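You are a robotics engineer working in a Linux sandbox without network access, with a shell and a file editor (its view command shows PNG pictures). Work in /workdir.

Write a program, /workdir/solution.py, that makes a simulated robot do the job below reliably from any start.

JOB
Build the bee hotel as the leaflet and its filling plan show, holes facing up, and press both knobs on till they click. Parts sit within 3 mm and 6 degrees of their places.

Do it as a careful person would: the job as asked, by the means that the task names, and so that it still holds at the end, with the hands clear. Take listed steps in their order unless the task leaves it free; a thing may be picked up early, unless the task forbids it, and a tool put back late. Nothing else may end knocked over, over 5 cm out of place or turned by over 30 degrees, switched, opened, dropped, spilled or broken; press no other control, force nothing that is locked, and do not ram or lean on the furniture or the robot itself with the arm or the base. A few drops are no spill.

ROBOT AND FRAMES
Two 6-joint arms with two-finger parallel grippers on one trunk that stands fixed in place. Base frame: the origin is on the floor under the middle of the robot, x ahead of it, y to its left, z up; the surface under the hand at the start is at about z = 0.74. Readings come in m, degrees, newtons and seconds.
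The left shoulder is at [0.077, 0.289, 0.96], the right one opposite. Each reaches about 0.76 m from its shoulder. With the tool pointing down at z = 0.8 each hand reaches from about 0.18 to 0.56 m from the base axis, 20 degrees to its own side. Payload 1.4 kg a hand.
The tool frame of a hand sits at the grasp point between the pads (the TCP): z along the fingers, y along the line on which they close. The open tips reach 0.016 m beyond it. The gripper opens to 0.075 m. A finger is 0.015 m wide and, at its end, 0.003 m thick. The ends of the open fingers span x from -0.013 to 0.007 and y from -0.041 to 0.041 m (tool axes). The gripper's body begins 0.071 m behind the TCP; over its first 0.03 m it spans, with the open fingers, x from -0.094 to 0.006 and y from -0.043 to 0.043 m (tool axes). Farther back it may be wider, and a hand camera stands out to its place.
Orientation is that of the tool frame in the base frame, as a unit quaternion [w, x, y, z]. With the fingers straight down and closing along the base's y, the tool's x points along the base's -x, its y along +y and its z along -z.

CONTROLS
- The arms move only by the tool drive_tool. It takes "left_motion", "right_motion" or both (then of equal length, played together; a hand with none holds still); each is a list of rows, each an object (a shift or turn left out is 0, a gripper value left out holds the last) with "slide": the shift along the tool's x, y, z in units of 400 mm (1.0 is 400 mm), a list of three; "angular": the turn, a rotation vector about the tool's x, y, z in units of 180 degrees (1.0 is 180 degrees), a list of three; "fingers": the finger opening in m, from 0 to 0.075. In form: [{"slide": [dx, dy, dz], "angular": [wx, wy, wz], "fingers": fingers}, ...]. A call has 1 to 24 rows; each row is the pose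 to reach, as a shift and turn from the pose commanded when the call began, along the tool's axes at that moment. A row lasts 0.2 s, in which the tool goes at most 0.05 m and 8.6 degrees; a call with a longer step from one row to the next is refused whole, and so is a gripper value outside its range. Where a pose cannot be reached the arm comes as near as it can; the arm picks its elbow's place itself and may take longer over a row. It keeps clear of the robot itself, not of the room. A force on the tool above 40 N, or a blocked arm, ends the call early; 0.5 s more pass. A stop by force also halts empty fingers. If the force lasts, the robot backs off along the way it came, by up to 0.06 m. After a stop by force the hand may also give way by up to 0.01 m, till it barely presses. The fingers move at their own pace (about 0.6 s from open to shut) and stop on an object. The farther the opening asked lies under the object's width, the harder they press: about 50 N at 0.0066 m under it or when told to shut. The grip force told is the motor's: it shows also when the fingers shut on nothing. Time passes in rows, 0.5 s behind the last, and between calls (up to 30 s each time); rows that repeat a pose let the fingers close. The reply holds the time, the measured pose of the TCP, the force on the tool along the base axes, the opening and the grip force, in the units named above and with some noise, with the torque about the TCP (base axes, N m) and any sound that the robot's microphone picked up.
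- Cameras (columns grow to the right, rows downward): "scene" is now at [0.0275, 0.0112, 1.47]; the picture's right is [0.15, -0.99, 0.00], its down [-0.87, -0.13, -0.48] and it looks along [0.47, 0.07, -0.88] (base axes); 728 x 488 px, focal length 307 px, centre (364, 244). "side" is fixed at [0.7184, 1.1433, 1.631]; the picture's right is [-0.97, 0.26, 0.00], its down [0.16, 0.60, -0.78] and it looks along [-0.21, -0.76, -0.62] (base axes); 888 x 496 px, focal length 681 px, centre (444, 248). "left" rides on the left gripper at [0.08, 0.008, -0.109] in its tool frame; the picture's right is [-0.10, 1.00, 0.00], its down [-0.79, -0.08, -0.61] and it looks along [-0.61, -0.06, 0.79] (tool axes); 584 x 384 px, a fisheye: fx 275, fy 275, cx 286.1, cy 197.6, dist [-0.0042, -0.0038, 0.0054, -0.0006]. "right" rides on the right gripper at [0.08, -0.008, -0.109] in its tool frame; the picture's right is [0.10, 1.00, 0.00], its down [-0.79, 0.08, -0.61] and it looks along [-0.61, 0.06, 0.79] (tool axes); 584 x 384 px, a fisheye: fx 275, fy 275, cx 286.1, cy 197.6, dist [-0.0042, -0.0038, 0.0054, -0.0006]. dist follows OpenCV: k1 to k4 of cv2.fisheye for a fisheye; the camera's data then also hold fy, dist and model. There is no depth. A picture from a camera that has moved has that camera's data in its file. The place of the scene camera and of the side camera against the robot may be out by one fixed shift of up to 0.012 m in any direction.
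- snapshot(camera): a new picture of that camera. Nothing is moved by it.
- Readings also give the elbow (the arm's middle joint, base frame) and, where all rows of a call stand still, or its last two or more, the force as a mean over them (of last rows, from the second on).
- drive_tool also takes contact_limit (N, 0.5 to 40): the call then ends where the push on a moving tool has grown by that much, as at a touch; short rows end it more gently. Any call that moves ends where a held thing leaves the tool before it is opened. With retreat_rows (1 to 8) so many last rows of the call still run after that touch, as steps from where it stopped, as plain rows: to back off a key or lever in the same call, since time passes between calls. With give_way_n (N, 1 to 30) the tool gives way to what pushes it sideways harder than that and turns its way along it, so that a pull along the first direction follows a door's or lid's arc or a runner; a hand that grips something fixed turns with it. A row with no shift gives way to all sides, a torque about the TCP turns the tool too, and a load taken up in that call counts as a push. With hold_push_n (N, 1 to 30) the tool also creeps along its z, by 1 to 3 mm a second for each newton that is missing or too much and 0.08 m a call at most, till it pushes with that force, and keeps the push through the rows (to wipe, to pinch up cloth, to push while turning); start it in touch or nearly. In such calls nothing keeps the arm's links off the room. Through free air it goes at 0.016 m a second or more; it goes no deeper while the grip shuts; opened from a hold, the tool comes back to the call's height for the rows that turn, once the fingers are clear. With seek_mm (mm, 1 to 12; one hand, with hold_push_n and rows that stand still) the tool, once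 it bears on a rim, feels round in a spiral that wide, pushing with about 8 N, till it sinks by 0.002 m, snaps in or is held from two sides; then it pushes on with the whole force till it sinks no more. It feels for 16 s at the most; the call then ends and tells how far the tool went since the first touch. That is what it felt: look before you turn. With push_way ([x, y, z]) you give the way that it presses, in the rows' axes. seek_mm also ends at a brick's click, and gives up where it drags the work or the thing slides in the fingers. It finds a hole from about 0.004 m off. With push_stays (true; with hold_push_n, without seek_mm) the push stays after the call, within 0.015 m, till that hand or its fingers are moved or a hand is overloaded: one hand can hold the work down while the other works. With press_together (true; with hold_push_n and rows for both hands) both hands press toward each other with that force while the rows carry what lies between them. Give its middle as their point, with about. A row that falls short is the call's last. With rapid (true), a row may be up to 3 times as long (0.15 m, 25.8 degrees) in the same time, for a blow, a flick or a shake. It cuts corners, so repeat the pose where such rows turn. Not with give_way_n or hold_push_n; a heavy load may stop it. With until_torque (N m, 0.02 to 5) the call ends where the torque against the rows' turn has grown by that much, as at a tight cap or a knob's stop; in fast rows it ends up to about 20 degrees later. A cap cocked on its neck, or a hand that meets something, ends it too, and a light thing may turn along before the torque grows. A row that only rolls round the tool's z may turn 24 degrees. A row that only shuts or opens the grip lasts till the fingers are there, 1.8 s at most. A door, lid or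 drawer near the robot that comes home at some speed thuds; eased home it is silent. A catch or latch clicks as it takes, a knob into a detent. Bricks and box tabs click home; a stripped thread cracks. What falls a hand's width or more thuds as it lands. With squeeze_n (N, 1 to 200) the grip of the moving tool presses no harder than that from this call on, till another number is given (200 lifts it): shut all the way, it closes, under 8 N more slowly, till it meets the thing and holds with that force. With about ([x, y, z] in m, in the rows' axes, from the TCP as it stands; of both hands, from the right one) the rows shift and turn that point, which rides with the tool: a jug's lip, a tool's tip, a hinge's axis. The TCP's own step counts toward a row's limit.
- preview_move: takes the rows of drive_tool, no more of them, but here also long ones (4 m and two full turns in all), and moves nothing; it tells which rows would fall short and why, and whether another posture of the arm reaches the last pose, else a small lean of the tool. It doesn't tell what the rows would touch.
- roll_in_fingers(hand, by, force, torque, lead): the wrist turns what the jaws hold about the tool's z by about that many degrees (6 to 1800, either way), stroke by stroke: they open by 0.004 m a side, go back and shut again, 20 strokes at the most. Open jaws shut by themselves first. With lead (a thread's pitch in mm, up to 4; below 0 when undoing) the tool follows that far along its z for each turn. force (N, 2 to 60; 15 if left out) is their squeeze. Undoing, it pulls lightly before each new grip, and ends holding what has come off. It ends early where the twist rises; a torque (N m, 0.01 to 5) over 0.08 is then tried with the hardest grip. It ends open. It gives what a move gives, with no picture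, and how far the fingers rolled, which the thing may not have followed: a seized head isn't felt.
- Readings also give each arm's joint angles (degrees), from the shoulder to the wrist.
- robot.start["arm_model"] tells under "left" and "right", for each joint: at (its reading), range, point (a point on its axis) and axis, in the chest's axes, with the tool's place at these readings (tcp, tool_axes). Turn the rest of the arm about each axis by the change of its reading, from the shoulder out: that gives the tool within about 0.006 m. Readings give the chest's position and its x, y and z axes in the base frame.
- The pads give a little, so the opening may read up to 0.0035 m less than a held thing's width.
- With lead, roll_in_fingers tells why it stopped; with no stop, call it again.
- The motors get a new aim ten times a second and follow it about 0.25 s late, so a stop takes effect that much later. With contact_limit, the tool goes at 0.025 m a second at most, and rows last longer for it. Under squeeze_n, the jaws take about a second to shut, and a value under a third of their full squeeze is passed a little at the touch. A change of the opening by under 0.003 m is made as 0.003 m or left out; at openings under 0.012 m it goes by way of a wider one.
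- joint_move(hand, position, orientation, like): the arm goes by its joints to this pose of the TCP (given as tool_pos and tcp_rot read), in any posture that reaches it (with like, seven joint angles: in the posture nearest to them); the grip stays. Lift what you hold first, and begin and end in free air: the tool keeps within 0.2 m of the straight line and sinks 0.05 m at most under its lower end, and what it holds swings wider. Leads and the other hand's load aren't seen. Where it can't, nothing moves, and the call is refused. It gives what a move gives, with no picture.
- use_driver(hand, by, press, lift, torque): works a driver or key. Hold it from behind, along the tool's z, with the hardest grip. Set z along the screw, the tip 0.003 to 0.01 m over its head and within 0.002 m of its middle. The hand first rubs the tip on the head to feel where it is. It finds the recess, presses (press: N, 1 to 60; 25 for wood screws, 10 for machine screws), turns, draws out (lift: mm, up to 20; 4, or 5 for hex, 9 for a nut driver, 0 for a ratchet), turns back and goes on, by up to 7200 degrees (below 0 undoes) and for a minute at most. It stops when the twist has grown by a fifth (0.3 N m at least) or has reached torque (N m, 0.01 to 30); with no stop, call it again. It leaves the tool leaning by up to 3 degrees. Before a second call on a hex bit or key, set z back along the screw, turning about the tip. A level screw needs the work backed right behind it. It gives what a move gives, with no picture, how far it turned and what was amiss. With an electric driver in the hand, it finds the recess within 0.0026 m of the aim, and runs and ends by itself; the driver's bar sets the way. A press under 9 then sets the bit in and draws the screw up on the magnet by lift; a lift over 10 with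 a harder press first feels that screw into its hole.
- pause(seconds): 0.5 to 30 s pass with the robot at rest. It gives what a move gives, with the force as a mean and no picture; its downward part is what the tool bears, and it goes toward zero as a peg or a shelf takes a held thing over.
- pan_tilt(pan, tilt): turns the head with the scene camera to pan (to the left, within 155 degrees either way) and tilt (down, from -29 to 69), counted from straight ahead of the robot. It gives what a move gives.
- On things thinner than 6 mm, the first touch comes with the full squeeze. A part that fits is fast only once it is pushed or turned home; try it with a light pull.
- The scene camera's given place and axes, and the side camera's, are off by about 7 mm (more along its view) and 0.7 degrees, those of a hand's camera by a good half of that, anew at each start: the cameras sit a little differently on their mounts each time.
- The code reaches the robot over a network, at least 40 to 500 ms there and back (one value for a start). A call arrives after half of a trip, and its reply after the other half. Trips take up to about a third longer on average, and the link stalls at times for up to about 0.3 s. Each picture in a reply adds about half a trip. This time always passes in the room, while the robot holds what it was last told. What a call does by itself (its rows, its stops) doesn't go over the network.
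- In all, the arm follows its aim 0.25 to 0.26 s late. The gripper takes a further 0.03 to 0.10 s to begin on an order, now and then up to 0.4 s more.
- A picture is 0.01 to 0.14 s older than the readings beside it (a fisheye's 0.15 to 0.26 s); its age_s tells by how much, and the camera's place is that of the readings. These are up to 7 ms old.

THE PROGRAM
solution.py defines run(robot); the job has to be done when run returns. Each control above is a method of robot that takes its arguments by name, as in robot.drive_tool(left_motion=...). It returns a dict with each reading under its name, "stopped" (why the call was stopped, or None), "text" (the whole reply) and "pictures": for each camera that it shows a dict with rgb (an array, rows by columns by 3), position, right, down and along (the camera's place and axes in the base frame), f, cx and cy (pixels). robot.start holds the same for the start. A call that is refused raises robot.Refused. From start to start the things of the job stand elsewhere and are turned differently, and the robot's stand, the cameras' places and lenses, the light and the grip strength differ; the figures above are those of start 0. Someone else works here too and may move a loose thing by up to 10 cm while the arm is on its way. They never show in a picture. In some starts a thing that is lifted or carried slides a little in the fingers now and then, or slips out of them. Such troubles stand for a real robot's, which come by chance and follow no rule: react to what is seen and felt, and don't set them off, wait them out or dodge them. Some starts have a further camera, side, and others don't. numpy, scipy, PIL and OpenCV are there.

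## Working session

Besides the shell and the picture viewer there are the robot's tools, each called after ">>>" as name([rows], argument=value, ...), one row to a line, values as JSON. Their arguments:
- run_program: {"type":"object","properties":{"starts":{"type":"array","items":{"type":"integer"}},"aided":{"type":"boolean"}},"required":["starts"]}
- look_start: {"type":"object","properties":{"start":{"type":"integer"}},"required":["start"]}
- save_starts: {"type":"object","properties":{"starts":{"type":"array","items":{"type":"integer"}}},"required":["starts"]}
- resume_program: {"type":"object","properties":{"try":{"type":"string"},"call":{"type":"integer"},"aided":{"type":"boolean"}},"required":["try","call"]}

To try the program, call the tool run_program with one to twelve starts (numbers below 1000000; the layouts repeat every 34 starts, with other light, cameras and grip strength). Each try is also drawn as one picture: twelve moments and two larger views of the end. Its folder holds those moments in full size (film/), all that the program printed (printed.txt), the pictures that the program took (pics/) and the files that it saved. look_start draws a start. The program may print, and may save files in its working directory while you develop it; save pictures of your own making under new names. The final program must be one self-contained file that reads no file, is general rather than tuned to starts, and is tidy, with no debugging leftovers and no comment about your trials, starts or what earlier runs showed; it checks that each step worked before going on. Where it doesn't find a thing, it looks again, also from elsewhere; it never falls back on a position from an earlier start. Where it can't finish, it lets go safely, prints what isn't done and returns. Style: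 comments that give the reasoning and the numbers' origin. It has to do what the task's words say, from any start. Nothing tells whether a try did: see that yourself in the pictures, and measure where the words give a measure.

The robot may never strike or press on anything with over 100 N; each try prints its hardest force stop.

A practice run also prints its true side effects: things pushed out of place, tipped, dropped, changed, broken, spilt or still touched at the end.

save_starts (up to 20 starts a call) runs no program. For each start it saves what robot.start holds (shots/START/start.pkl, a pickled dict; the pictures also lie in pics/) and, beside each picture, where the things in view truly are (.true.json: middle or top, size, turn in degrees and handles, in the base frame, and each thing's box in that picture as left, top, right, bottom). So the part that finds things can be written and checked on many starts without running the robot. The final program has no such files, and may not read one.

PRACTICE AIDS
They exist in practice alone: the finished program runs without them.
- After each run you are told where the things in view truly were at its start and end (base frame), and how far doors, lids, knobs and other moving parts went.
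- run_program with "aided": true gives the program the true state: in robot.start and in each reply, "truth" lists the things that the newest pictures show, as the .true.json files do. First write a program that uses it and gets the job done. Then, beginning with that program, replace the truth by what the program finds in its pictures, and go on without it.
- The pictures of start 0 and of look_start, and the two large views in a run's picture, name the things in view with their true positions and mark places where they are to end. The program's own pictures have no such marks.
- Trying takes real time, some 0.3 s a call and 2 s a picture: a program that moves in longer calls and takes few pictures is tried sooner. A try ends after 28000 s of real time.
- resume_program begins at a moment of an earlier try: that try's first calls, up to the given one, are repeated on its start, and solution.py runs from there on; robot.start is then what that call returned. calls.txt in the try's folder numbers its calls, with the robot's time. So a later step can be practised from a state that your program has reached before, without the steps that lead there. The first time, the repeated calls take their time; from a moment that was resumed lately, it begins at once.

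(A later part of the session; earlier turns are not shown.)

View /workdir/runs/030_start178/film.png

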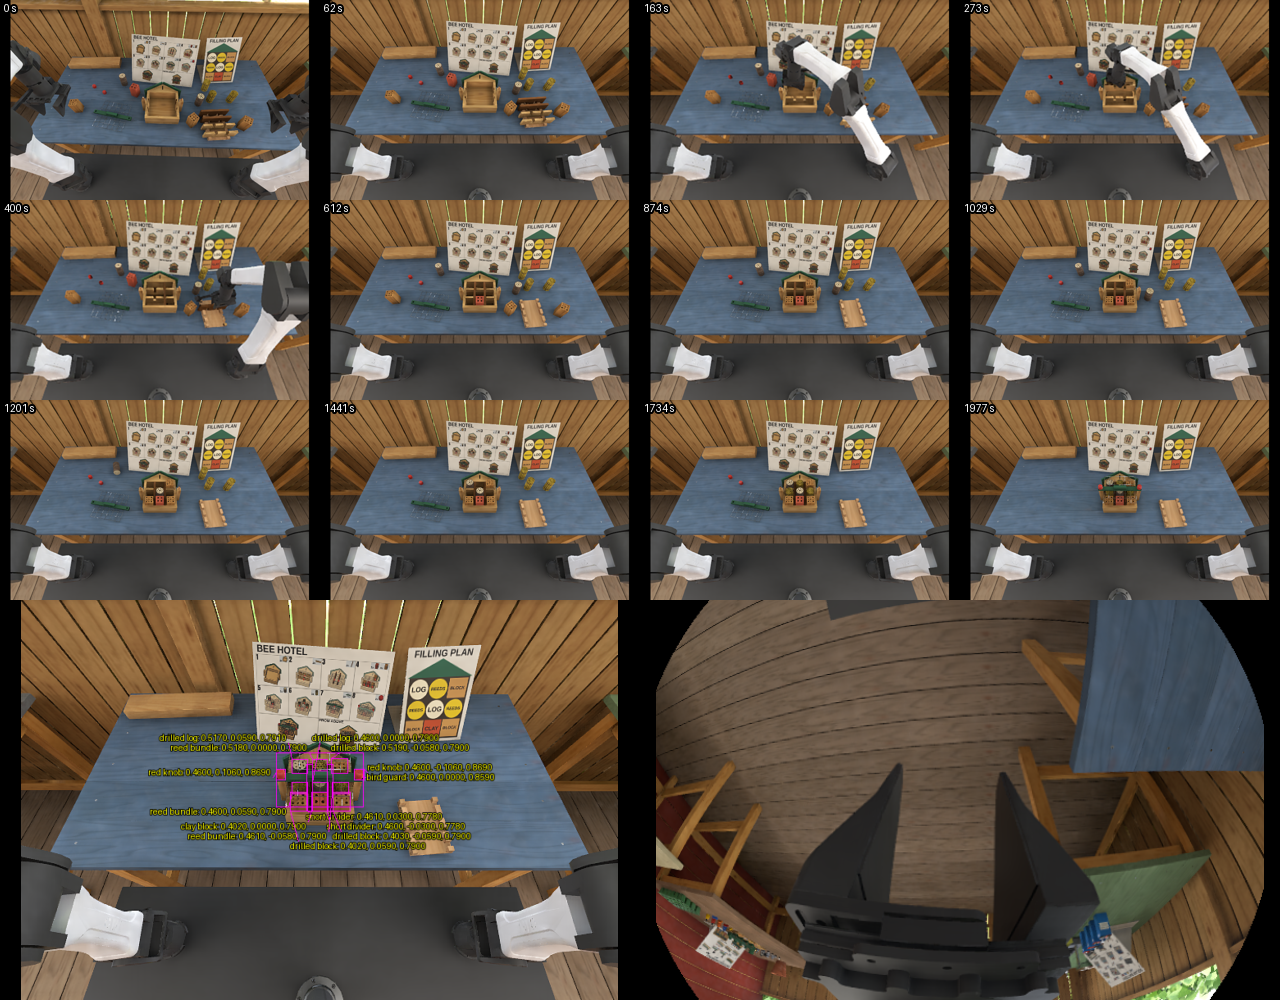

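>>> run_program(starts=[181,182,183,184,185,186,187,188,189,190,191,192])

```text
start 181: the program ran to its end; ended at 1565 s after 529 calls; force stops 0; side effects: none; picture: runs/031_start181/film.png
truly, at the start (base frame, m): long divider middle [0.279, -0.376, 0.776], turned -92.0 degrees; short divider middle [0.365, -0.38, 0.776], turned -92.0 degrees; long divider middle [0.322, -0.378, 0.776], turned -92.0 degrees; short divider middle [0.408, -0.382, 0.776], turned -92.0 degrees; drilled block middle [0.475, -0.519, 0.782], turned 105.0 degrees; clay block middle [0.549, 0.149, 0.782], turned 129.0 degrees; drilled block middle [0.411, -0.251, 0.782], turned -106.0 degrees; reed bundle middle [0.605, -0.426, 0.782], turned 0.0 degrees; drilled log middle [0.485, -0.284, 0.783], turned 11.0 degrees; reed bundle middle [0.527, -0.396, 0.782], turned -51.0 degrees; drilled log middle [0.538, 0.23, 0.783], turned -117.0 degrees; reed bundle middle [0.594, -0.232, 0.782], turned 161.0 degrees; drilled block middle [0.572, 0.372, 0.782], turned 152.0 degrees; bird guard middle [0.346, 0.237, 0.754], turned -90.0 degrees; red knob middle [0.493, 0.444, 0.751], turned 173.0 degrees; red knob middle [0.67, 0.255, 0.751], turned -120.0 degrees
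truly, at the end (base frame, m): long divider middle [0.489, -0.05, 0.778], turned 90.0 degrees; short divider middle [0.46, -0.021, 0.778], turned -1.0 degrees; long divider middle [0.431, -0.049, 0.778], turned 90.0 degrees; short divider middle [0.46, -0.078, 0.778], turned 0.0 degrees; drilled block middle [0.517, -0.107, 0.79], turned 180.0 degrees; clay block middle [0.403, -0.049, 0.79], turned 90.0 degrees; drilled block middle [0.403, 0.008, 0.79], turned 0.0 degrees; reed bundle middle [0.517, -0.05, 0.79], turned 124.0 degrees; drilled log middle [0.459, -0.049, 0.79], turned 42.0 degrees; reed bundle middle [0.461, -0.108, 0.79], turned 76.0 degrees; drilled log middle [0.518, 0.007, 0.791], turned 154.0 degrees; reed bundle middle [0.46, 0.009, 0.79], turned 167.0 degrees; drilled block middle [0.402, -0.106, 0.79], turned 90.0 degrees; bird guard middle [0.461, -0.051, 0.859], turned -90.0 degrees; red knob middle [0.46, 0.056, 0.869], turned 69.0 degrees; red knob middle [0.46, -0.156, 0.869], turned -98.0 degrees
clay and drilled blocks: the right arm's move was cut short (stopped in row 6 (right hand): the held thing left the tool)
The bee hotel is built and both knobs have clicked.

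start 182: the program ran to its end; ended at 1342 s after 462 calls; force stops 0; side effects: none; picture: runs/031_start182/film.png
truly, at the start (base frame, m): long divider middle [0.232, -0.237, 0.776], turned -86.0 degrees; short divider middle [0.318, -0.231, 0.776], turned -86.0 degrees; long divider middle [0.275, -0.234, 0.776], turned -86.0 degrees; short divider middle [0.361, -0.229, 0.776], turned -86.0 degrees; drilled block middle [0.583, -0.419, 0.782], turned 26.0 degrees; clay block middle [0.499, 0.218, 0.782], turned 61.0 degrees; drilled block middle [0.292, -0.462, 0.782], turned -2.0 degrees; reed bundle middle [0.59, -0.199, 0.782], turned -53.0 degrees; drilled log middle [0.363, -0.484, 0.783], turned 123.0 degrees; reed bundle middle [0.586, -0.311, 0.782], turned 96.0 degrees; drilled log middle [0.529, 0.329, 0.783], turned 102.0 degrees; reed bundle middle [0.416, -0.364, 0.782], turned -141.0 degrees; drilled block middle [0.687, 0.408, 0.782], turned -39.0 degrees; bird guard middle [0.317, 0.287, 0.754], turned -99.0 degrees; red knob middle [0.52, 0.434, 0.751], turned 156.0 degrees; red knob middle [0.576, 0.239, 0.751], turned -148.0 degrees
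truly, at the end (base frame, m): long divider middle [0.439, 0.0, 0.778], turned -90.0 degrees; short divider middle [0.41, 0.028, 0.778], turned -180.0 degrees; long divider middle [0.381, -0.001, 0.778], turned 90.0 degrees; short divider middle [0.41, -0.029, 0.778], turned -179.0 degrees; drilled block middle [0.352, -0.059, 0.79], turned 90.0 degrees; clay block middle [0.351, -0.001, 0.79], turned 90.0 degrees; drilled block middle [0.352, 0.057, 0.79], turned 90.0 degrees; reed bundle middle [0.468, 0.0, 0.79], turned 26.0 degrees; drilled log middle [0.409, 0.001, 0.79], turned 180.0 degrees; reed bundle middle [0.412, -0.059, 0.79], turned 124.0 degrees; drilled log middle [0.466, 0.057, 0.791], turned 82.0 degrees; reed bundle middle [0.41, 0.058, 0.79], turned -98.0 degrees; drilled block middle [0.468, -0.057, 0.79], turned -179.0 degrees; bird guard middle [0.409, 0.001, 0.859], turned 90.0 degrees; red knob middle [0.41, 0.106, 0.869], turned 24.0 degrees; red knob middle [0.41, -0.106, 0.869], turned 143.0 degrees
The bee hotel is built and both knobs have clicked.

start 183: the program ran to its end; ended at 1354 s after 480 calls; force stops 0; side effects: none; picture: runs/031_start183/film.png
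truly, at the start (base frame, m): long divider middle [0.191, -0.205, 0.776], turned -100.0 degrees; short divider middle [0.276, -0.22, 0.776], turned -100.0 degrees; long divider middle [0.234, -0.212, 0.776], turned -100.0 degrees; short divider middle [0.318, -0.228, 0.776], turned -100.0 degrees; drilled block middle [0.4, -0.151, 0.782], turned -1.0 degrees; clay block middle [0.603, 0.304, 0.782], turned 98.0 degrees; drilled block middle [0.49, -0.368, 0.782], turned 42.0 degrees; reed bundle middle [0.527, -0.292, 0.782], turned 90.0 degrees; drilled log middle [0.401, -0.294, 0.783], turned -16.0 degrees; reed bundle middle [0.355, -0.412, 0.782], turned -156.0 degrees; drilled log middle [0.544, 0.439, 0.783], turned -176.0 degrees; reed bundle middle [0.524, -0.206, 0.782], turned 34.0 degrees; drilled block middle [0.43, 0.595, 0.782], turned 7.0 degrees; bird guard middle [0.317, 0.302, 0.754], turned -89.0 degrees; red knob middle [0.243, 0.503, 0.751], turned -116.0 degrees; red knob middle [0.388, 0.472, 0.751], turned 132.0 degrees
truly, at the end (base frame, m): long divider middle [0.389, 0.05, 0.778], turned -90.0 degrees; short divider middle [0.361, 0.079, 0.778], turned 179.0 degrees; long divider middle [0.331, 0.05, 0.778], turned -90.0 degrees; short divider middle [0.361, 0.02, 0.778], turned 180.0 degrees; drilled block middle [0.418, -0.008, 0.79], turned 90.0 degrees; clay block middle [0.301, 0.051, 0.79], turned 0.0 degrees; drilled block middle [0.303, 0.108, 0.79], turned 90.0 degrees; reed bundle middle [0.361, -0.009, 0.79], turned -150.0 degrees; drilled log middle [0.36, 0.049, 0.79], turned 23.0 degrees; reed bundle middle [0.361, 0.107, 0.79], turned 166.0 degrees; drilled log middle [0.417, 0.108, 0.791], turned 113.0 degrees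; reed bundle middle [0.418, 0.05, 0.79], turned 72.0 degrees; drilled block middle [0.301, -0.008, 0.79], turned 0.0 degrees; bird guard middle [0.36, 0.049, 0.859], turned -90.0 degrees; red knob middle [0.36, -0.056, 0.869], turned 56.0 degrees; red knob middle [0.36, 0.156, 0.869], turned 3.0 degrees
The bee hotel is built and both knobs have clicked.

start 184: the program ran to its end; ended at 1681 s after 521 calls; force stops 0; side effects: none; picture: runs/031_start184/film.png
truly, at the start (base frame, m): long divider middle [0.294, -0.431, 0.776], turned -78.0 degrees; short divider middle [0.378, -0.414, 0.776], turned -78.0 degrees; long divider middle [0.336, -0.422, 0.776], turned -78.0 degrees; short divider middle [0.42, -0.405, 0.776], turned -78.0 degrees; drilled block middle [0.408, -0.541, 0.782], turned 140.0 degrees; clay block middle [0.532, 0.079, 0.782], turned -111.0 degrees; drilled block middle [0.625, -0.584, 0.782], turned 22.0 degrees; reed bundle middle [0.574, -0.393, 0.782], turned -65.0 degrees; drilled log middle [0.321, -0.089, 0.783], turned 100.0 degrees; reed bundle middle [0.531, -0.282, 0.782], turned -58.0 degrees; drilled log middle [0.632, 0.227, 0.783], turned -101.0 degrees; reed bundle middle [0.614, -0.303, 0.782], turned -76.0 degrees; drilled block middle [0.556, 0.259, 0.782], turned 96.0 degrees; bird guard middle [0.375, 0.186, 0.754], turned 77.0 degrees; red knob middle [0.373, 0.392, 0.751], turned -30.0 degrees; red knob middle [0.542, 0.16, 0.751], turned 154.0 degrees
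truly, at the end (base frame, m): long divider middle [0.488, -0.1, 0.778], turned 90.0 degrees; short divider middle [0.46, -0.072, 0.778], turned 0.0 degrees; long divider middle [0.431, -0.101, 0.778], turned 90.0 degrees; short divider middle [0.46, -0.129, 0.778], turned 0.0 degrees; drilled block middle [0.401, -0.159, 0.79], turned -90.0 degrees; clay block middle [0.403, -0.101, 0.79], turned 180.0 degrees; drilled block middle [0.518, -0.157, 0.79], turned 1.0 degrees; reed bundle middle [0.517, -0.101, 0.79], turned 58.0 degrees; drilled log middle [0.459, -0.099, 0.79], turned 105.0 degrees; reed bundle middle [0.46, -0.157, 0.79], turned 4.0 degrees; drilled log middle [0.518, -0.043, 0.791], turned -119.0 degrees; reed bundle middle [0.46, -0.041, 0.79], turned -77.0 degrees; drilled block middle [0.403, -0.042, 0.79], turned 90.0 degrees; bird guard middle [0.46, -0.099, 0.859], turned 90.0 degrees; red knob middle [0.46, 0.006, 0.869], turned -64.0 degrees; red knob middle [0.46, -0.206, 0.869], turned -177.0 degrees
clay and drilled blocks: there is no room to take block 1 and set it down
The bee hotel is built and both knobs have clicked.

start 185: the program ran to its end; ended at 1620 s after 512 calls; force stops 0; side effects: none; picture: runs/031_start185/film.png
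truly, at the start (base frame, m): long divider middle [0.237, -0.351, 0.776], turned -89.0 degrees; short divider middle [0.323, -0.349, 0.776], turned -89.0 degrees; long divider middle [0.28, -0.35, 0.776], turned -89.0 degrees; short divider middle [0.366, -0.348, 0.776], turned -89.0 degrees; drilled block middle [0.447, -0.395, 0.782], turned 33.0 degrees; clay block middle [0.456, 0.384, 0.782], turned -10.0 degrees; drilled block middle [0.342, -0.485, 0.782], turned -26.0 degrees; reed bundle middle [0.551, -0.498, 0.782], turned -125.0 degrees; drilled log middle [0.476, -0.284, 0.783], turned -155.0 degrees; reed bundle middle [0.439, -0.503, 0.782], turned 51.0 degrees; drilled log middle [0.503, 0.48, 0.783], turned 9.0 degrees; reed bundle middle [0.235, -0.22, 0.782], turned -106.0 degrees; drilled block middle [0.564, 0.384, 0.782], turned 50.0 degrees; bird guard middle [0.45, 0.212, 0.754], turned -86.0 degrees; red knob middle [0.311, 0.45, 0.751], turned 84.0 degrees; red knob middle [0.578, 0.183, 0.751], turned 72.0 degrees
truly, at the end (base frame, m): long divider middle [0.438, -0.05, 0.778], turned 90.0 degrees; short divider middle [0.41, -0.021, 0.778], turned 0.0 degrees; long divider middle [0.381, -0.05, 0.778], turned 90.0 degrees; short divider middle [0.41, -0.078, 0.778], turned 0.0 degrees; drilled block middle [0.467, -0.107, 0.79], turned 90.0 degrees; clay block middle [0.353, -0.049, 0.79], turned -90.0 degrees; drilled block middle [0.352, -0.109, 0.79], turned 90.0 degrees; reed bundle middle [0.41, -0.109, 0.79], turned -110.0 degrees; drilled log middle [0.409, -0.048, 0.79], turned -121.0 degrees; reed bundle middle [0.467, -0.048, 0.79], turned -169.0 degrees; drilled log middle [0.467, 0.009, 0.791], turned -94.0 degrees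; reed bundle middle [0.409, 0.008, 0.79], turned -132.0 degrees; drilled block middle [0.351, 0.008, 0.79], turned -90.0 degrees; bird guard middle [0.41, -0.051, 0.859], turned -90.0 degrees; red knob middle [0.41, 0.056, 0.869], turned -14.0 degrees; red knob middle [0.41, -0.156, 0.869], turned 57.0 degrees
The bee hotel is built and both knobs have clicked.

start 186: the program ran to its end; ended at 1353 s after 480 calls; force stops 0; side effects: none; picture: runs/031_start186/film.png
truly, at the start (base frame, m): long divider middle [0.306, -0.29, 0.776], turned -90.0 degrees; short divider middle [0.392, -0.29, 0.776], turned -90.0 degrees; long divider middle [0.349, -0.29, 0.776], turned -90.0 degrees; short divider middle [0.435, -0.29, 0.776], turned -90.0 degrees; drilled block middle [0.622, -0.444, 0.782], turned -38.0 degrees; clay block middle [0.553, 0.167, 0.782], turned -176.0 degrees; drilled block middle [0.402, -0.427, 0.782], turned -66.0 degrees; reed bundle middle [0.614, -0.36, 0.782], turned -151.0 degrees; drilled log middle [0.428, -0.157, 0.783], turned 75.0 degrees; reed bundle middle [0.503, -0.221, 0.782], turned 16.0 degrees; drilled log middle [0.517, 0.361, 0.783], turned -175.0 degrees; reed bundle middle [0.623, -0.24, 0.782], turned -134.0 degrees; drilled block middle [0.632, 0.31, 0.782], turned -115.0 degrees; bird guard middle [0.353, 0.31, 0.754], turned -86.0 degrees; red knob middle [0.56, 0.439, 0.751], turned -99.0 degrees; red knob middle [0.418, 0.514, 0.751], turned 160.0 degrees
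truly, at the end (base frame, m): long divider middle [0.488, 0.0, 0.778], turned -90.0 degrees; short divider middle [0.46, 0.029, 0.778], turned 180.0 degrees; long divider middle [0.43, 0.001, 0.778], turned 90.0 degrees; short divider middle [0.46, -0.029, 0.778], turned 0.0 degrees; drilled block middle [0.518, -0.057, 0.79], turned 0.0 degrees; clay block middle [0.402, 0.001, 0.79], turned 180.0 degrees; drilled block middle [0.402, -0.059, 0.79], turned 0.0 degrees; reed bundle middle [0.458, 0.059, 0.79], turned -89.0 degrees; drilled log middle [0.459, -0.001, 0.79], turned 22.0 degrees; reed bundle middle [0.459, -0.057, 0.79], turned 132.0 degrees; drilled log middle [0.516, 0.059, 0.791], turned 89.0 degrees; reed bundle middle [0.517, 0.001, 0.79], turned -69.0 degrees; drilled block middle [0.401, 0.059, 0.79], turned 180.0 degrees; bird guard middle [0.46, -0.001, 0.859], turned -90.0 degrees; red knob middle [0.46, 0.106, 0.869], turned -139.0 degrees; red knob middle [0.46, -0.106, 0.869], turned 61.0 degrees
The bee hotel is built and both knobs have clicked.

start 187: the program ran to its end; ended at 1414 s after 483 calls; force stops 0; side effects: none; picture: runs/031_start187/film.png
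truly, at the start (base frame, m): long divider middle [0.262, -0.362, 0.776], turned -98.0 degrees; short divider middle [0.347, -0.374, 0.776], turned -98.0 degrees; long divider middle [0.304, -0.368, 0.776], turned -98.0 degrees; short divider middle [0.389, -0.38, 0.776], turned -98.0 degrees; drilled block middle [0.444, -0.508, 0.782], turned -112.0 degrees; clay block middle [0.53, 0.082, 0.782], turned 66.0 degrees; drilled block middle [0.488, -0.363, 0.782], turned -75.0 degrees; reed bundle middle [0.5, -0.441, 0.782], turned -91.0 degrees; drilled log middle [0.463, -0.279, 0.783], turned -81.0 degrees; reed bundle middle [0.545, -0.269, 0.782], turned -11.0 degrees; drilled log middle [0.514, 0.176, 0.783], turned 118.0 degrees; reed bundle middle [0.264, -0.542, 0.782], turned 168.0 degrees; drilled block middle [0.65, 0.243, 0.782], turned -28.0 degrees; bird guard middle [0.356, 0.197, 0.754], turned -102.0 degrees; red knob middle [0.585, 0.433, 0.751], turned -113.0 degrees; red knob middle [0.311, 0.465, 0.751], turned -40.0 degrees
truly, at the end (base frame, m): long divider middle [0.439, -0.1, 0.778], turned -90.0 degrees; short divider middle [0.41, -0.07, 0.778], turned 0.0 degrees; long divider middle [0.381, -0.1, 0.778], turned -90.0 degrees; short divider middle [0.41, -0.129, 0.778], turned 0.0 degrees; drilled block middle [0.468, -0.157, 0.79], turned 0.0 degrees; clay block middle [0.353, -0.1, 0.79], turned 0.0 degrees; drilled block middle [0.352, -0.041, 0.79], turned 90.0 degrees; reed bundle middle [0.411, -0.159, 0.79], turned 42.0 degrees; drilled log middle [0.409, -0.098, 0.79], turned -104.0 degrees; reed bundle middle [0.469, -0.101, 0.79], turned 77.0 degrees; drilled log middle [0.468, -0.043, 0.791], turned 52.0 degrees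; reed bundle middle [0.409, -0.041, 0.79], turned -34.0 degrees; drilled block middle [0.352, -0.157, 0.79], turned -90.0 degrees; bird guard middle [0.409, -0.099, 0.859], turned -90.0 degrees; red knob middle [0.41, -0.206, 0.869], turned -105.0 degrees; red knob middle [0.41, 0.006, 0.869], turned -161.0 degrees
The bee hotel is built and both knobs have clicked.

start 188: the program ran to its end; ended at 1348 s after 459 calls; force stops 0; side effects: none; picture: runs/031_start188/film.png
truly, at the start (base frame, m): long divider middle [0.246, -0.347, 0.776], turned -92.0 degrees; short divider middle [0.332, -0.35, 0.776], turned -92.0 degrees; long divider middle [0.289, -0.348, 0.776], turned -92.0 degrees; short divider middle [0.375, -0.351, 0.776], turned -92.0 degrees; drilled block middle [0.443, -0.375, 0.782], turned -64.0 degrees; clay block middle [0.524, 0.208, 0.782], turned 52.0 degrees; drilled block middle [0.576, -0.217, 0.782], turned 10.0 degrees; reed bundle middle [0.571, -0.439, 0.782], turned -43.0 degrees; drilled log middle [0.446, -0.261, 0.783], turned 25.0 degrees; reed bundle middle [0.549, -0.335, 0.782], turned 93.0 degrees; drilled log middle [0.523, 0.465, 0.783], turned -20.0 degrees; reed bundle middle [0.491, -0.551, 0.782], turned 113.0 degrees; drilled block middle [0.688, 0.242, 0.782], turned -17.0 degrees; bird guard middle [0.35, 0.217, 0.754], turned -99.0 degrees; red knob middle [0.344, 0.493, 0.751], turned 29.0 degrees; red knob middle [0.545, 0.346, 0.751], turned 49.0 degrees
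truly, at the end (base frame, m): long divider middle [0.439, -0.05, 0.778], turned 90.0 degrees; short divider middle [0.411, -0.022, 0.778], turned -1.0 degrees; long divider middle [0.381, -0.05, 0.778], turned -90.0 degrees; short divider middle [0.409, -0.079, 0.778], turned -1.0 degrees; drilled block middle [0.469, -0.109, 0.79], turned 90.0 degrees; clay block middle [0.353, -0.05, 0.79], turned 0.0 degrees; drilled block middle [0.351, 0.009, 0.79], turned 90.0 degrees; reed bundle middle [0.41, -0.109, 0.79], turned -49.0 degrees; drilled log middle [0.409, -0.051, 0.79], turned 57.0 degrees; reed bundle middle [0.409, 0.009, 0.79], turned -146.0 degrees; drilled log middle [0.467, 0.008, 0.791], turned -93.0 degrees; reed bundle middle [0.469, -0.052, 0.79], turned -107.0 degrees; drilled block middle [0.352, -0.108, 0.79], turned 0.0 degrees; bird guard middle [0.41, -0.05, 0.859], turned -90.0 degrees; red knob middle [0.41, -0.156, 0.869], turned 18.0 degrees; red knob middle [0.41, 0.056, 0.869], turned 31.0 degrees
The bee hotel is built and both knobs have clicked.

start 189: the program ran to its end; ended at 1432 s after 495 calls; force stops 0; side effects: none; picture: runs/031_start189/film.png
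truly, at the start (base frame, m): long divider middle [0.293, -0.367, 0.776], turned -82.0 degrees; short divider middle [0.378, -0.356, 0.776], turned -82.0 degrees; long divider middle [0.335, -0.362, 0.776], turned -82.0 degrees; short divider middle [0.421, -0.35, 0.776], turned -82.0 degrees; drilled block middle [0.309, -0.086, 0.782], turned 159.0 degrees; clay block middle [0.575, 0.156, 0.782], turned 22.0 degrees; drilled block middle [0.59, -0.317, 0.782], turned 80.0 degrees; reed bundle middle [0.354, -0.224, 0.782], turned -71.0 degrees; drilled log middle [0.514, -0.407, 0.783], turned -116.0 degrees; reed bundle middle [0.604, -0.445, 0.782], turned 57.0 degrees; drilled log middle [0.388, 0.396, 0.783], turned 71.0 degrees; reed bundle middle [0.511, -0.266, 0.782], turned -128.0 degrees; drilled block middle [0.688, 0.295, 0.782], turned -4.0 degrees; bird guard middle [0.396, 0.223, 0.754], turned -96.0 degrees; red knob middle [0.536, 0.383, 0.751], turned -5.0 degrees; red knob middle [0.365, 0.506, 0.751], turned 87.0 degrees
truly, at the end (base frame, m): long divider middle [0.489, -0.049, 0.778], turned 90.0 degrees; short divider middle [0.46, -0.02, 0.778], turned 0.0 degrees; long divider middle [0.43, -0.049, 0.778], turned 90.0 degrees; short divider middle [0.46, -0.078, 0.778], turned 0.0 degrees; drilled block middle [0.518, -0.107, 0.79], turned -179.0 degrees; clay block middle [0.402, -0.049, 0.79], turned -90.0 degrees; drilled block middle [0.401, 0.009, 0.79], turned -180.0 degrees; reed bundle middle [0.517, -0.048, 0.79], turned -51.0 degrees; drilled log middle [0.459, -0.047, 0.79], turned -76.0 degrees; reed bundle middle [0.461, -0.109, 0.79], turned 52.0 degrees; drilled log middle [0.518, 0.008, 0.791], turned -9.0 degrees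; reed bundle middle [0.459, 0.009, 0.79], turned -11.0 degrees; drilled block middle [0.402, -0.109, 0.79], turned 0.0 degrees; bird guard middle [0.46, -0.051, 0.859], turned -90.0 degrees; red knob middle [0.46, -0.156, 0.869], turned 79.0 degrees; red knob middle [0.46, 0.056, 0.869], turned -16.0 degrees
The bee hotel is built and both knobs have clicked.

start 190: the program ran to its end; ended at 1882 s after 573 calls; force stops 0; side effects: none; picture: runs/031_start190/film.png
truly, at the start (base frame, m): long divider middle [0.303, -0.25, 0.776], turned -102.0 degrees; short divider middle [0.387, -0.268, 0.776], turned -102.0 degrees; long divider middle [0.345, -0.259, 0.776], turned -102.0 degrees; short divider middle [0.429, -0.276, 0.776], turned -102.0 degrees; drilled block middle [0.551, -0.381, 0.782], turned -71.0 degrees; clay block middle [0.567, 0.22, 0.782], turned -22.0 degrees; drilled block middle [0.559, -0.229, 0.782], turned -100.0 degrees; reed bundle middle [0.528, -0.304, 0.782], turned -66.0 degrees; drilled log middle [0.402, -0.44, 0.783], turned -59.0 degrees; reed bundle middle [0.497, -0.516, 0.782], turned 27.0 degrees; drilled log middle [0.555, 0.392, 0.783], turned -177.0 degrees; reed bundle middle [0.551, -0.159, 0.782], turned -160.0 degrees; drilled block middle [0.595, 0.502, 0.782], turned -35.0 degrees; bird guard middle [0.421, 0.264, 0.754], turned -89.0 degrees; red knob middle [0.402, 0.455, 0.751], turned 95.0 degrees; red knob middle [0.287, 0.089, 0.751], turned -129.0 degrees
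truly, at the end (base frame, m): long divider middle [0.489, 0.0, 0.778], turned -90.0 degrees; short divider middle [0.46, 0.028, 0.778], turned -180.0 degrees; long divider middle [0.431, 0.0, 0.778], turned -90.0 degrees; short divider middle [0.46, -0.029, 0.778], turned -180.0 degrees; drilled block middle [0.517, -0.058, 0.79], turned 0.0 degrees; clay block middle [0.403, 0.0, 0.79], turned -90.0 degrees; drilled block middle [0.401, 0.056, 0.79], turned 90.0 degrees; reed bundle middle [0.518, 0.0, 0.79], turned 38.0 degrees; drilled log middle [0.461, -0.001, 0.79], turned -10.0 degrees; reed bundle middle [0.459, 0.058, 0.79], turned 120.0 degrees; drilled log middle [0.518, 0.057, 0.791], turned 85.0 degrees; reed bundle middle [0.46, -0.058, 0.79], turned -115.0 degrees; drilled block middle [0.401, -0.058, 0.79], turned 180.0 degrees; bird guard middle [0.46, -0.001, 0.859], turned -90.0 degrees; red knob middle [0.46, 0.106, 0.869], turned -31.0 degrees; red knob middle [0.46, -0.106, 0.869], turned -105.0 degrees
clay and drilled blocks: the right arm's move was cut short (stopped in row 11 (right hand): the held thing left the tool)
The bee hotel is built and both knobs have clicked.

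start 191: the program ran to its end; ended at 1363 s after 487 calls; force stops 0; side effects: none; picture: runs/031_start191/film.png
truly, at the start (base frame, m): long divider middle [0.293, -0.405, 0.776], turned -89.0 degrees; short divider middle [0.379, -0.404, 0.776], turned -89.0 degrees; long divider middle [0.336, -0.405, 0.776], turned -89.0 degrees; short divider middle [0.422, -0.404, 0.776], turned -89.0 degrees; drilled block middle [0.38, -0.543, 0.782], turned -169.0 degrees; clay block middle [0.512, 0.078, 0.782], turned -58.0 degrees; drilled block middle [0.265, -0.241, 0.782], turned -174.0 degrees; reed bundle middle [0.53, -0.531, 0.782], turned 32.0 degrees; drilled log middle [0.459, -0.268, 0.783], turned -45.0 degrees; reed bundle middle [0.567, -0.399, 0.782], turned 159.0 degrees; drilled log middle [0.51, 0.333, 0.783], turned 19.0 degrees; reed bundle middle [0.558, -0.269, 0.782], turned 18.0 degrees; drilled block middle [0.508, 0.241, 0.782], turned -148.0 degrees; bird guard middle [0.35, 0.157, 0.754], turned -93.0 degrees; red knob middle [0.566, 0.176, 0.751], turned 149.0 degrees; red knob middle [0.382, 0.323, 0.751], turned 13.0 degrees
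truly, at the end (base frame, m): long divider middle [0.439, -0.099, 0.778], turned 90.0 degrees; short divider middle [0.41, -0.07, 0.778], turned -1.0 degrees; long divider middle [0.381, -0.099, 0.778], turned 90.0 degrees; short divider middle [0.41, -0.129, 0.778], turned -1.0 degrees; drilled block middle [0.353, -0.159, 0.79], turned 0.0 degrees; clay block middle [0.353, -0.098, 0.79], turned -90.0 degrees; drilled block middle [0.469, -0.159, 0.79], turned 180.0 degrees; reed bundle middle [0.469, -0.101, 0.79], turned 168.0 degrees; drilled log middle [0.41, -0.099, 0.79], turned -28.0 degrees; reed bundle middle [0.411, -0.158, 0.79], turned -165.0 degrees; drilled log middle [0.466, -0.041, 0.791], turned -60.0 degrees; reed bundle middle [0.411, -0.041, 0.79], turned 119.0 degrees; drilled block middle [0.352, -0.041, 0.79], turned 90.0 degrees; bird guard middle [0.41, -0.101, 0.859], turned -90.0 degrees; red knob middle [0.41, 0.006, 0.869], turned 130.0 degrees; red knob middle [0.41, -0.206, 0.869], turned 153.0 degrees
The bee hotel is built and both knobs have clicked.

start 192: the program ran to its end; ended at 1355 s after 460 calls; force stops 0; side effects: none; picture: runs/031_start192/film.png
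truly, at the start (base frame, m): long divider middle [0.229, -0.26, 0.776], turned -93.0 degrees; short divider middle [0.315, -0.265, 0.776], turned -93.0 degrees; long divider middle [0.272, -0.263, 0.776], turned -93.0 degrees; short divider middle [0.358, -0.268, 0.776], turned -93.0 degrees; drilled block middle [0.494, -0.149, 0.782], turned -174.0 degrees; clay block middle [0.19, 0.45, 0.782], turned -62.0 degrees; drilled block middle [0.306, -0.119, 0.782], turned -176.0 degrees; reed bundle middle [0.471, -0.364, 0.782], turned 87.0 degrees; drilled log middle [0.412, -0.121, 0.783], turned -102.0 degrees; reed bundle middle [0.39, -0.416, 0.782], turned 45.0 degrees; drilled log middle [0.554, 0.526, 0.783], turned 145.0 degrees; reed bundle middle [0.454, -0.231, 0.782], turned 173.0 degrees; drilled block middle [0.311, 0.497, 0.782], turned -19.0 degrees; bird guard middle [0.377, 0.3, 0.754], turned -163.0 degrees; red knob middle [0.391, 0.476, 0.751], turned -121.0 degrees; red knob middle [0.495, 0.452, 0.751], turned 44.0 degrees
truly, at the end (base frame, m): long divider middle [0.389, 0.049, 0.778], turned -90.0 degrees; short divider middle [0.36, 0.079, 0.778], turned 179.0 degrees; long divider middle [0.331, 0.05, 0.778], turned 90.0 degrees; short divider middle [0.36, 0.02, 0.778], turned 180.0 degrees; drilled block middle [0.303, -0.009, 0.79], turned -90.0 degrees; clay block middle [0.303, 0.051, 0.79], turned -180.0 degrees; drilled block middle [0.301, 0.109, 0.79], turned -180.0 degrees; reed bundle middle [0.361, -0.008, 0.79], turned 127.0 degrees; drilled log middle [0.361, 0.049, 0.79], turned -85.0 degrees; reed bundle middle [0.419, 0.05, 0.79], turned 139.0 degrees; drilled log middle [0.417, 0.108, 0.791], turned 66.0 degrees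; reed bundle middle [0.361, 0.108, 0.79], turned -70.0 degrees; drilled block middle [0.417, -0.009, 0.79], turned -90.0 degrees; bird guard middle [0.36, 0.05, 0.859], turned 90.0 degrees; red knob middle [0.36, -0.056, 0.869], turned 123.0 degrees; red knob middle [0.36, 0.156, 0.869], turned -65.0 degrees
The bee hotel is built and both knobs have clicked.
```

```bash
cd /workdir && ls runs/031_start189 runs/031_start189/film | head -40; cat runs/031_start189/printed.txt; ls runs/031_start189/pics | wc -l; ls runs/031_start189/pics | tail -12; ls src dev; wc -l src/*.py; grep -n "^def \|^class \|^    def " solution.py
```

```text
runs/031_start189:
calls.txt
film
film.png
pics
printed.txt
solution.py

runs/031_start189/film:
00_0s.png
01_57s.png
02_118s.png
03_201s.png
04_324s.png
05_467s.png
06_658s.png
07_779s.png
08_951s.png
09_1141s.png
10_1293s.png
11_1432s.png
The bee hotel is built and both knobs have clicked.
218
514_scene.json
514_scene.png
517_right.json
517_right.png
519_right.json
519_right.png
525_right.json
525_right.png
527_right.json
527_right.png
539_right.json
539_right.png
dev:
all0.py
base0.py
calls.py
cam0.py
collect.py
collect2.py
crop.py
drops.py
ed.py
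final.py
fit0.py
fits.py
house0.py
kin0.py
lib.py
mk.sh
mont.py
multi.py
opt.py
rec.py
replay.py
show.py
stat.py
tr.py
x_body.py
x_drop.py
x_entry.py
zoom.py

src:
00_head.py
10_geometry.py
20_kin.py
30_shape.py
40_view.py
50_things.py
55_find.py
57_fallen.py
60_map.py
65_eyes.py
70_arm.py
80_plan.py
82_hand.py
86_insert.py
90_build.py
    24 src/00_head.py
    71 src/10_geometry.py
    76 src/20_kin.py
   158 src/30_shape.py
   154 src/40_view.py
   118 src/50_things.py
   124 src/55_find.py
   140 src/57_fallen.py
    95 src/60_map.py
   318 src/65_eyes.py
   146 src/70_arm.py
   151 src/80_plan.py
   194 src/82_hand.py
   200 src/86_insert.py
   325 src/90_build.py
  2294 total
29:def unit(v):
34:def turn(axis, angle):
44:def pose(p=(0, 0, 0), R=np.eye(3)):
51:def inv(T):
56:def put(T, points):
61:def motion(d):
65:def motion_of(T):
69:def blend(A, B, t):
75:def adjoint(T):
83:def spread(shifts, turns):
88:def yaw_of(T):
92:def shifted(T, v):
113:def arm_base(hand):
117:def forward(hand, q):
126:def inverse(hand, T, least_bend=0.0):
145:def nearest_angles(hand, T):
150:def slack(q):
155:def tool_turned(yaw, pitch):
160:def joint_motions(hand, q):
166:def levers(hand, q, point):
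181:class Solid:
184:    def __init__(self, corners, stuff, sharp=True):
196:    def gaps(self, points):
204:def prism(outline, z0, z1, stuff, sharp=True):
208:def box(x0, x1, y0, y1, z0, z1, stuff, sharp=True):
212:def around(count):
217:def cylinder(radius, z0, z1, stuff, at=(0, 0)):
221:def line(a, b, normal=UP, other=None):
229:def ring(radius, z, at=(0, 0), face=1, rim=False):
237:def stack_planes(groups):
242:def distances(planes, points):
248:def hidden(planes, eye, points, margin):
257:def clearance(bodies, points, radii=0.0):
269:class Shape:
273:    def __init__(self, solids, marks=(), turned=(), sheer=()):
291:    def outline(self, eye):
315:class Group:
318:    def __init__(self, members):
322:    def outline(self, eye):
335:def camera_pose(picture):
340:class View:
341:    def __init__(self, picture, camera=None):
354:    def project(self, points):
362:    def index(self, pixels):
367:    def linearised(self, T, points, directions):
374:    def nearest_edges(self, pixels, normals, scatter):
390:    def edge_field(self, blur):
405:    def shows(self, T, points, screens):
413:    def showing(self, shape, T, screens):
422:def search(view, shape, T, doubt, screens):
452:class Fit:
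459:    def __init__(self, view, shape, expected, doubt, screens=()):
496:def kind_of(name):
500:def house_shape():
515:def board_shape(half, back, notched, stuff):
525:def rack_shape():
531:def square_filling(holes):
535:def round_filling(radius, marks):
539:def knob_shape():
547:def guard_shape():
553:def card_shape(half):
585:def gripper_shape(opening):
616:def patch(xs, ys, zs):
620:def filling_pattern(top, side):
628:def on_card(across, up):
632:def card_pattern(half):
639:def board_pattern(name, y=0, z=0):
644:def rack_pattern(dividers):
668:def table_points(step):
672:def facing_away(points, eye):
676:class Colours:
679:    def __init__(self, view, camera, before=None):
694:    def pixels(self, points):
697:    def map(self, colour):
703:    def likeness(self, colour, points):
708:    def claim(self, shape, T):
713:    def scores(self, pattern, poses):
716:    def best(self, pattern, poses):
735:def middle_of(name):
739:def lowest(name, T):
743:def upside_down(name):
747:def lies_of(name):
754:def skin_of(kind):
767:class Clues:
771:    def __init__(self, colours, name, screens):
790:    def support(self, fit):
797:    def votes_at(self, points):
800:    def score(self, poses, blur):
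815:def unlike(name, poses, scores, count):
826:def nearness(points, last):
831:def fallen_poses(name, clues, bodies, last, flat, random):
848:    def rated(poses, blur):                     # 25 mm inside another thing cancel a perfect score
876:class Map:
879:    def __init__(self):
887:    def allot(self, name, doubt):
895:    def add(self, name, parent, T, doubt):
900:    def loosen(self, name, doubt):
903:    def arm_moved(self, hand, angles):
909:    def pose(self, name):
916:    def sway(self, name):
926:    def between(self, origin, name):
931:    def expect(self, origin, name):
935:    def expect_at(self, origin, T):
940:    def hang(self, name, parent):
947:    def learn(self, origin, name, T, weight, pull=np.zeros(6)):
976:def is_small(name):
980:def is_upright(T):
984:def is_near(A, B):
990:def on_table(name, shift, yaw, T=np.eye(4)):
997:def best_fit(view, shape, expected, doubt, screens):
1006:class Eyes:
1007:    def __init__(self, robot, world):
1018:    def picture(self, camera):
1025:    def forget(self, name):
1033:    def held_by(self, holder):
1036:    def shape(self, name):
1042:    def bodies(self, without=()):
1045:    def screens(self, view, without):
1052:    def take_in(self, view, name, fit):
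1059:    def fit(self, view, name, leeway):
1064:    def measure(self, view, name, *leeways, least=GOOD_MATCH):
1080:    def measure_house(self, view):
1084:    def in_sight(self, view, name):
1090:    def measure_fingers(self, view, hand):
1097:    def measure_around(self, view):
1106:    def pattern(self, name):
1111:    def still_there(self, view, colours, name):
1120:    def find(self, view, colours, name, doubtful):
1164:    def find_house(self, camera):
1168:    def find_in_rack(self, view, name):
1180:    def find_in_house(self, view, name, seats):
1194:    def clues(self, name, colours):
1197:    def find_fallen(self, name, clues, last):
1218:    def check_ends(self, view, name):
1240:    def survey(self, camera):
1287:class Setback(Exception):
1291:def strides(hand, way):
1300:def paced(length, top):
1312:class Arm:
1313:    def __init__(self, robot, hand, world):
1323:    def read(self, reply):
1335:    def tool(self):
1338:    def angles_for(self, T):
1342:    def lead(self, q, push):
1348:    def follow(self, way, top=FAST, opening=None, touching=False):
1364:    def press(self, push):
1370:    def send(self, aims, opening=None):
1390:    def grip(self, opening):
1394:    def synchronise(self):
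1405:    def get_free(self):
1440:def symmetries(name):
1445:class Grips:
1449:    def __init__(self, kind, tools, width, liking, gaps=(WIDE_GAP, NARROW_GAP), aims=None):
1455:def tips_at(height, R):
1461:def upright_grips(kind):
1468:def turning_grips(kind):
1480:def rescue_grips(kind):
1495:def hand_balls(opening):
1506:def fingertips(opening):
1513:def part_points(kind):
1522:def hand_clearance(bodies, tools, opening):
1527:def backed_off(tools, distance):
1531:def way_out(tools, count=10):
1537:def way_up(tools, bottom, count=10):
1542:def joint_merit(takes, leaves):
1547:def route(hand, start, end, bodies, load):
1577:def sliding(grip, drop, swivel):
1585:class Hand(Arm):
1586:    def __init__(self, robot, hand, eyes):
1593:    def part(self):
1598:    def travel(self, angles, opening=None):
1604:    def glide(self, top, *tools):
1609:    def miss(self, tool):
1612:    def bottom(self):
1615:    def rise(self):
1619:    def park(self):
1624:    def face(self, point, swing=0.0):
1633:    def calibrate(self):
1644:    def joint_room(self, tools):
1647:    def free_room(self, tools, opening, bodies):
1653:    def rate(self, name, place, grips, width, gap, straight):
1671:    def taking(self, name, place, aims, grips):
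1681:    def sight(self, part):
1696:    def grasp(self, part, grips, pitch):
1727:    def measure_held(self, view):
1739:    def has_slid(self):
1743:    def check_grip(self):
1750:    def let_go(self, holder, T, doubt):
1784:class Seat:
1788:    def __init__(self, kind, T, entry=0.0, holder="house", lie=np.eye(4), lean=0.0, room=np.inf):
1794:    def is_filled(self, eyes):
1799:    def margins(self, hand, name, grips, width):
1807:class Insertion:
1810:    def __init__(self, hand, seat):
1817:    def place(self):
1820:    def grip(self):
1823:    def tools(self, keys):
1832:    def room(self, sides):
1837:    def height(self):
1841:    def look(self):
1853:    def lead_through(self, keys, top):
1859:    def hover(self):
1886:    def jiggle(self, height, radius):
1893:    def enter(self):
1911:    def press_home(self):
1924:    def release(self):
1938:    def carry_out(self):
1962:def leaflet_steps():
1963:    def cells(*kinds):
1976:class Builder:
1979:    def __init__(self, robot):
1991:    def look_in_house(self, name, seats):
2004:    def look_for_lost(self, name, scene):
2030:    def look_for(self, names, seats=()):
2047:    def merits(self, grips, margins):
2051:    def take_merits(self, part, grips, place=None):
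2057:    def leave_merits(self, part, grips, seat):
2063:    def choose(self, seats):
2081:    def free_spots(self, part, hand, lie, lean=0.0):
2097:    def stopover(self, part, lie, first, second, lean=0.0, shun=()):
2116:    def draw_rack(self):
2141:    def carry(self, part, grips, seat, takes, leaves):
2157:    def make_room(self, part, merit):
2174:    def turn_over(self, part, seat_merits):
2196:    def move_one(self, seats):
2213:    def clear_hands(self):
2227:    def open_seats(self, title):
2230:    def advance(self, title):
2244:    def build(self):
2258:def run(robot):
```

```bash
cd /workdir && sed -n 1,140p solution.py
```

```text
"""Builds the bee hotel from its kit, by the leaflet's steps and the filling plan.

The head's camera finds the things by their colours, and the hands' cameras fit models of them to
edges.  One map ties things, cameras and arms together, so each picture also corrects the arms.

One hand at a time takes a part, measures it in its fingers against the house, leads it in, and
checks from above that it sits; a knob is pressed till its click is heard.  Whatever fails raises
a Setback: the hands get clear, look afresh and go on from what they see.  That also takes care of
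a part that someone has moved, or that has slipped from the fingers.
"""

import collections
import functools
import itertools

import cv2
import numpy as np
from scipy.spatial import ConvexHull
from scipy.spatial.transform import Rotation

DEG = np.pi / 180
MM = 0.001


# ---------------------------------------------------------------------------------------------
# Rigid motions.  A pose is a 4 x 4 matrix; a small motion is (shift, rotation vector).
# ---------------------------------------------------------------------------------------------

def unit(v):
    v = np.asarray(v, float)
    return v / (np.linalg.norm(v, axis=-1, keepdims=True) + 1e-12)


def turn(axis, angle):
    """Rotation matrices about axis 0, 1 or 2, for one angle or an array of them."""
    c, s = np.cos(angle), np.sin(angle)
    i, j = (axis + 1) % 3, (axis + 2) % 3
    R = np.zeros(np.shape(angle) + (3, 3))
    R[..., axis, axis] = 1
    R[..., i, i], R[..., j, j], R[..., i, j], R[..., j, i] = c, c, -s, s
    return R


def pose(p=(0, 0, 0), R=np.eye(3)):
    p, R = np.asarray(p, float), np.asarray(R, float)
    T = np.zeros(np.broadcast_shapes(p.shape[:-1], R.shape[:-2]) + (4, 4))
    T[..., :3, :3], T[..., :3, 3], T[..., 3, 3] = R, p, 1
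    return T


def inv(T):
    R = np.swapaxes(T[..., :3, :3], -1, -2)
    return pose(-(R @ T[..., :3, 3:])[..., 0], R)


def put(T, points):
    return np.asarray(points) @ np.swapaxes(T[..., :3, :3], -1, -2) + (
        T[..., None, :3, 3] if T.ndim > 2 else T[:3, 3])


def motion(d):
    return pose(d[..., :3], Rotation.from_rotvec(d[..., 3:]).as_matrix())


def motion_of(T):
    return np.r_[T[:3, 3], Rotation.from_matrix(T[:3, :3]).as_rotvec()]


def blend(A, B, t):
    """The pose a fraction t of the straight way from A to B."""
    w = Rotation.from_matrix(B[:3, :3] @ A[:3, :3].T).as_rotvec()
    return pose(A[:3, 3] + t * (B[:3, 3] - A[:3, 3]), Rotation.from_rotvec(t * w).as_matrix() @ A[:3, :3])


def adjoint(T):
    """Carries a small motion along T's own axes over into the outer frame."""
    A = np.zeros((6, 6))
    A[:3, :3] = A[3:, 3:] = T[:3, :3]
    A[:3, 3:] = np.cross(T[:3, 3], T[:3, :3].T).T
    return A


def spread(shifts, turns):
    """The covariance for these deviations, in millimetres and degrees."""
    return np.diag(np.r_[np.broadcast_to(shifts, 3) * MM, np.broadcast_to(turns, 3) * DEG] ** 2)


def yaw_of(T):
    return np.arctan2(T[1, 0], T[0, 0])


def shifted(T, v):
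    return pose(v) @ T


# ---------------------------------------------------------------------------------------------
# Kinematics.  Lengths and ranges are those of robot.start["arm_model"], turned to the posture
# "upper arm up, forearm ahead, fingers down", from which the six angles q are counted here:
# base yaw, three parallel pitches, a sideways swing of the wrist and the hand's roll.
# ---------------------------------------------------------------------------------------------

SIDE = {"left": 1, "right": -1}
DOWN = np.diag([-1.0, 1.0, -1.0])               # the tool's axes with the fingers straight down
SHOULDER_OUT, UPPER_ARM, WRIST_DROP = 0.02, 0.264, 0.074
FOREARM = np.array([0.245, 0.0, 0.06])
WRIST_TO_TCP = np.array([-0.044, 0.0, -0.1663])
# The elbow is straight at -76 degrees.  It is kept 20 degrees short of that, since the joints' friction
# reads as 40 N on a straighter arm.  The other ranges keep 4 degrees in hand for the lead.
Q_LOW = np.array([-140, -60, -56, -170, -80, -114]) * DEG
Q_HIGH = np.array([140, 110, 75, -5, 80, 114]) * DEG


def arm_base(hand):
    return np.array([0.06, 0.3 * SIDE[hand], 0.96])


def forward(hand, q):
    pitch = np.cumsum(q[..., 1:4], axis=-1)
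    reach = (turn(1, pitch[..., 0])[..., 2] * UPPER_ARM + turn(1, pitch[..., 1]) @ FOREARM
             - turn(1, pitch[..., 2])[..., 2] * WRIST_DROP + [SHOULDER_OUT, 0, 0])
    yaw = turn(2, q[..., 0])
    R = yaw @ turn(1, pitch[..., 2]) @ turn(0, q[..., 4]) @ turn(2, q[..., 5])
    return pose(arm_base(hand) + (yaw @ reach[..., None])[..., 0] + R @ WRIST_TO_TCP, R @ DOWN)


def inverse(hand, T, least_bend=0.0):
    """Angles (elbow up) for tool poses T.  A pose too far off is drawn in, at the same height."""
    R = T[..., :3, :3] @ DOWN
    wrist = T[..., :3, 3] - R @ WRIST_TO_TCP - arm_base(hand)
    yaw = np.arctan2(wrist[..., 1], wrist[..., 0])
    M = turn(2, -yaw) @ R
    pitch = np.arctan2(M[..., 0, 2], M[..., 2, 2])
    out = np.hypot(wrist[..., 0], wrist[..., 1]) - SHOULDER_OUT + WRIST_DROP * np.sin(pitch)
    up = wrist[..., 2] + WRIST_DROP * np.cos(pitch)
    fore = np.linalg.norm(FOREARM)
    longest = UPPER_ARM ** 2 + fore ** 2 + 2 * UPPER_ARM * fore * np.cos(least_bend)
    out = np.minimum(out, np.sqrt(np.maximum(longest - up ** 2, 0)))
    bend = np.arccos(np.clip((out ** 2 + up ** 2 - UPPER_ARM ** 2 - fore ** 2) / (2 * UPPER_ARM * fore), -1, 1))
    shoulder = np.arctan2(out, up) - np.arctan2(fore * np.sin(bend), UPPER_ARM + fore * np.cos(bend))
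    elbow = bend - np.arctan2(FOREARM[0], FOREARM[2])
```

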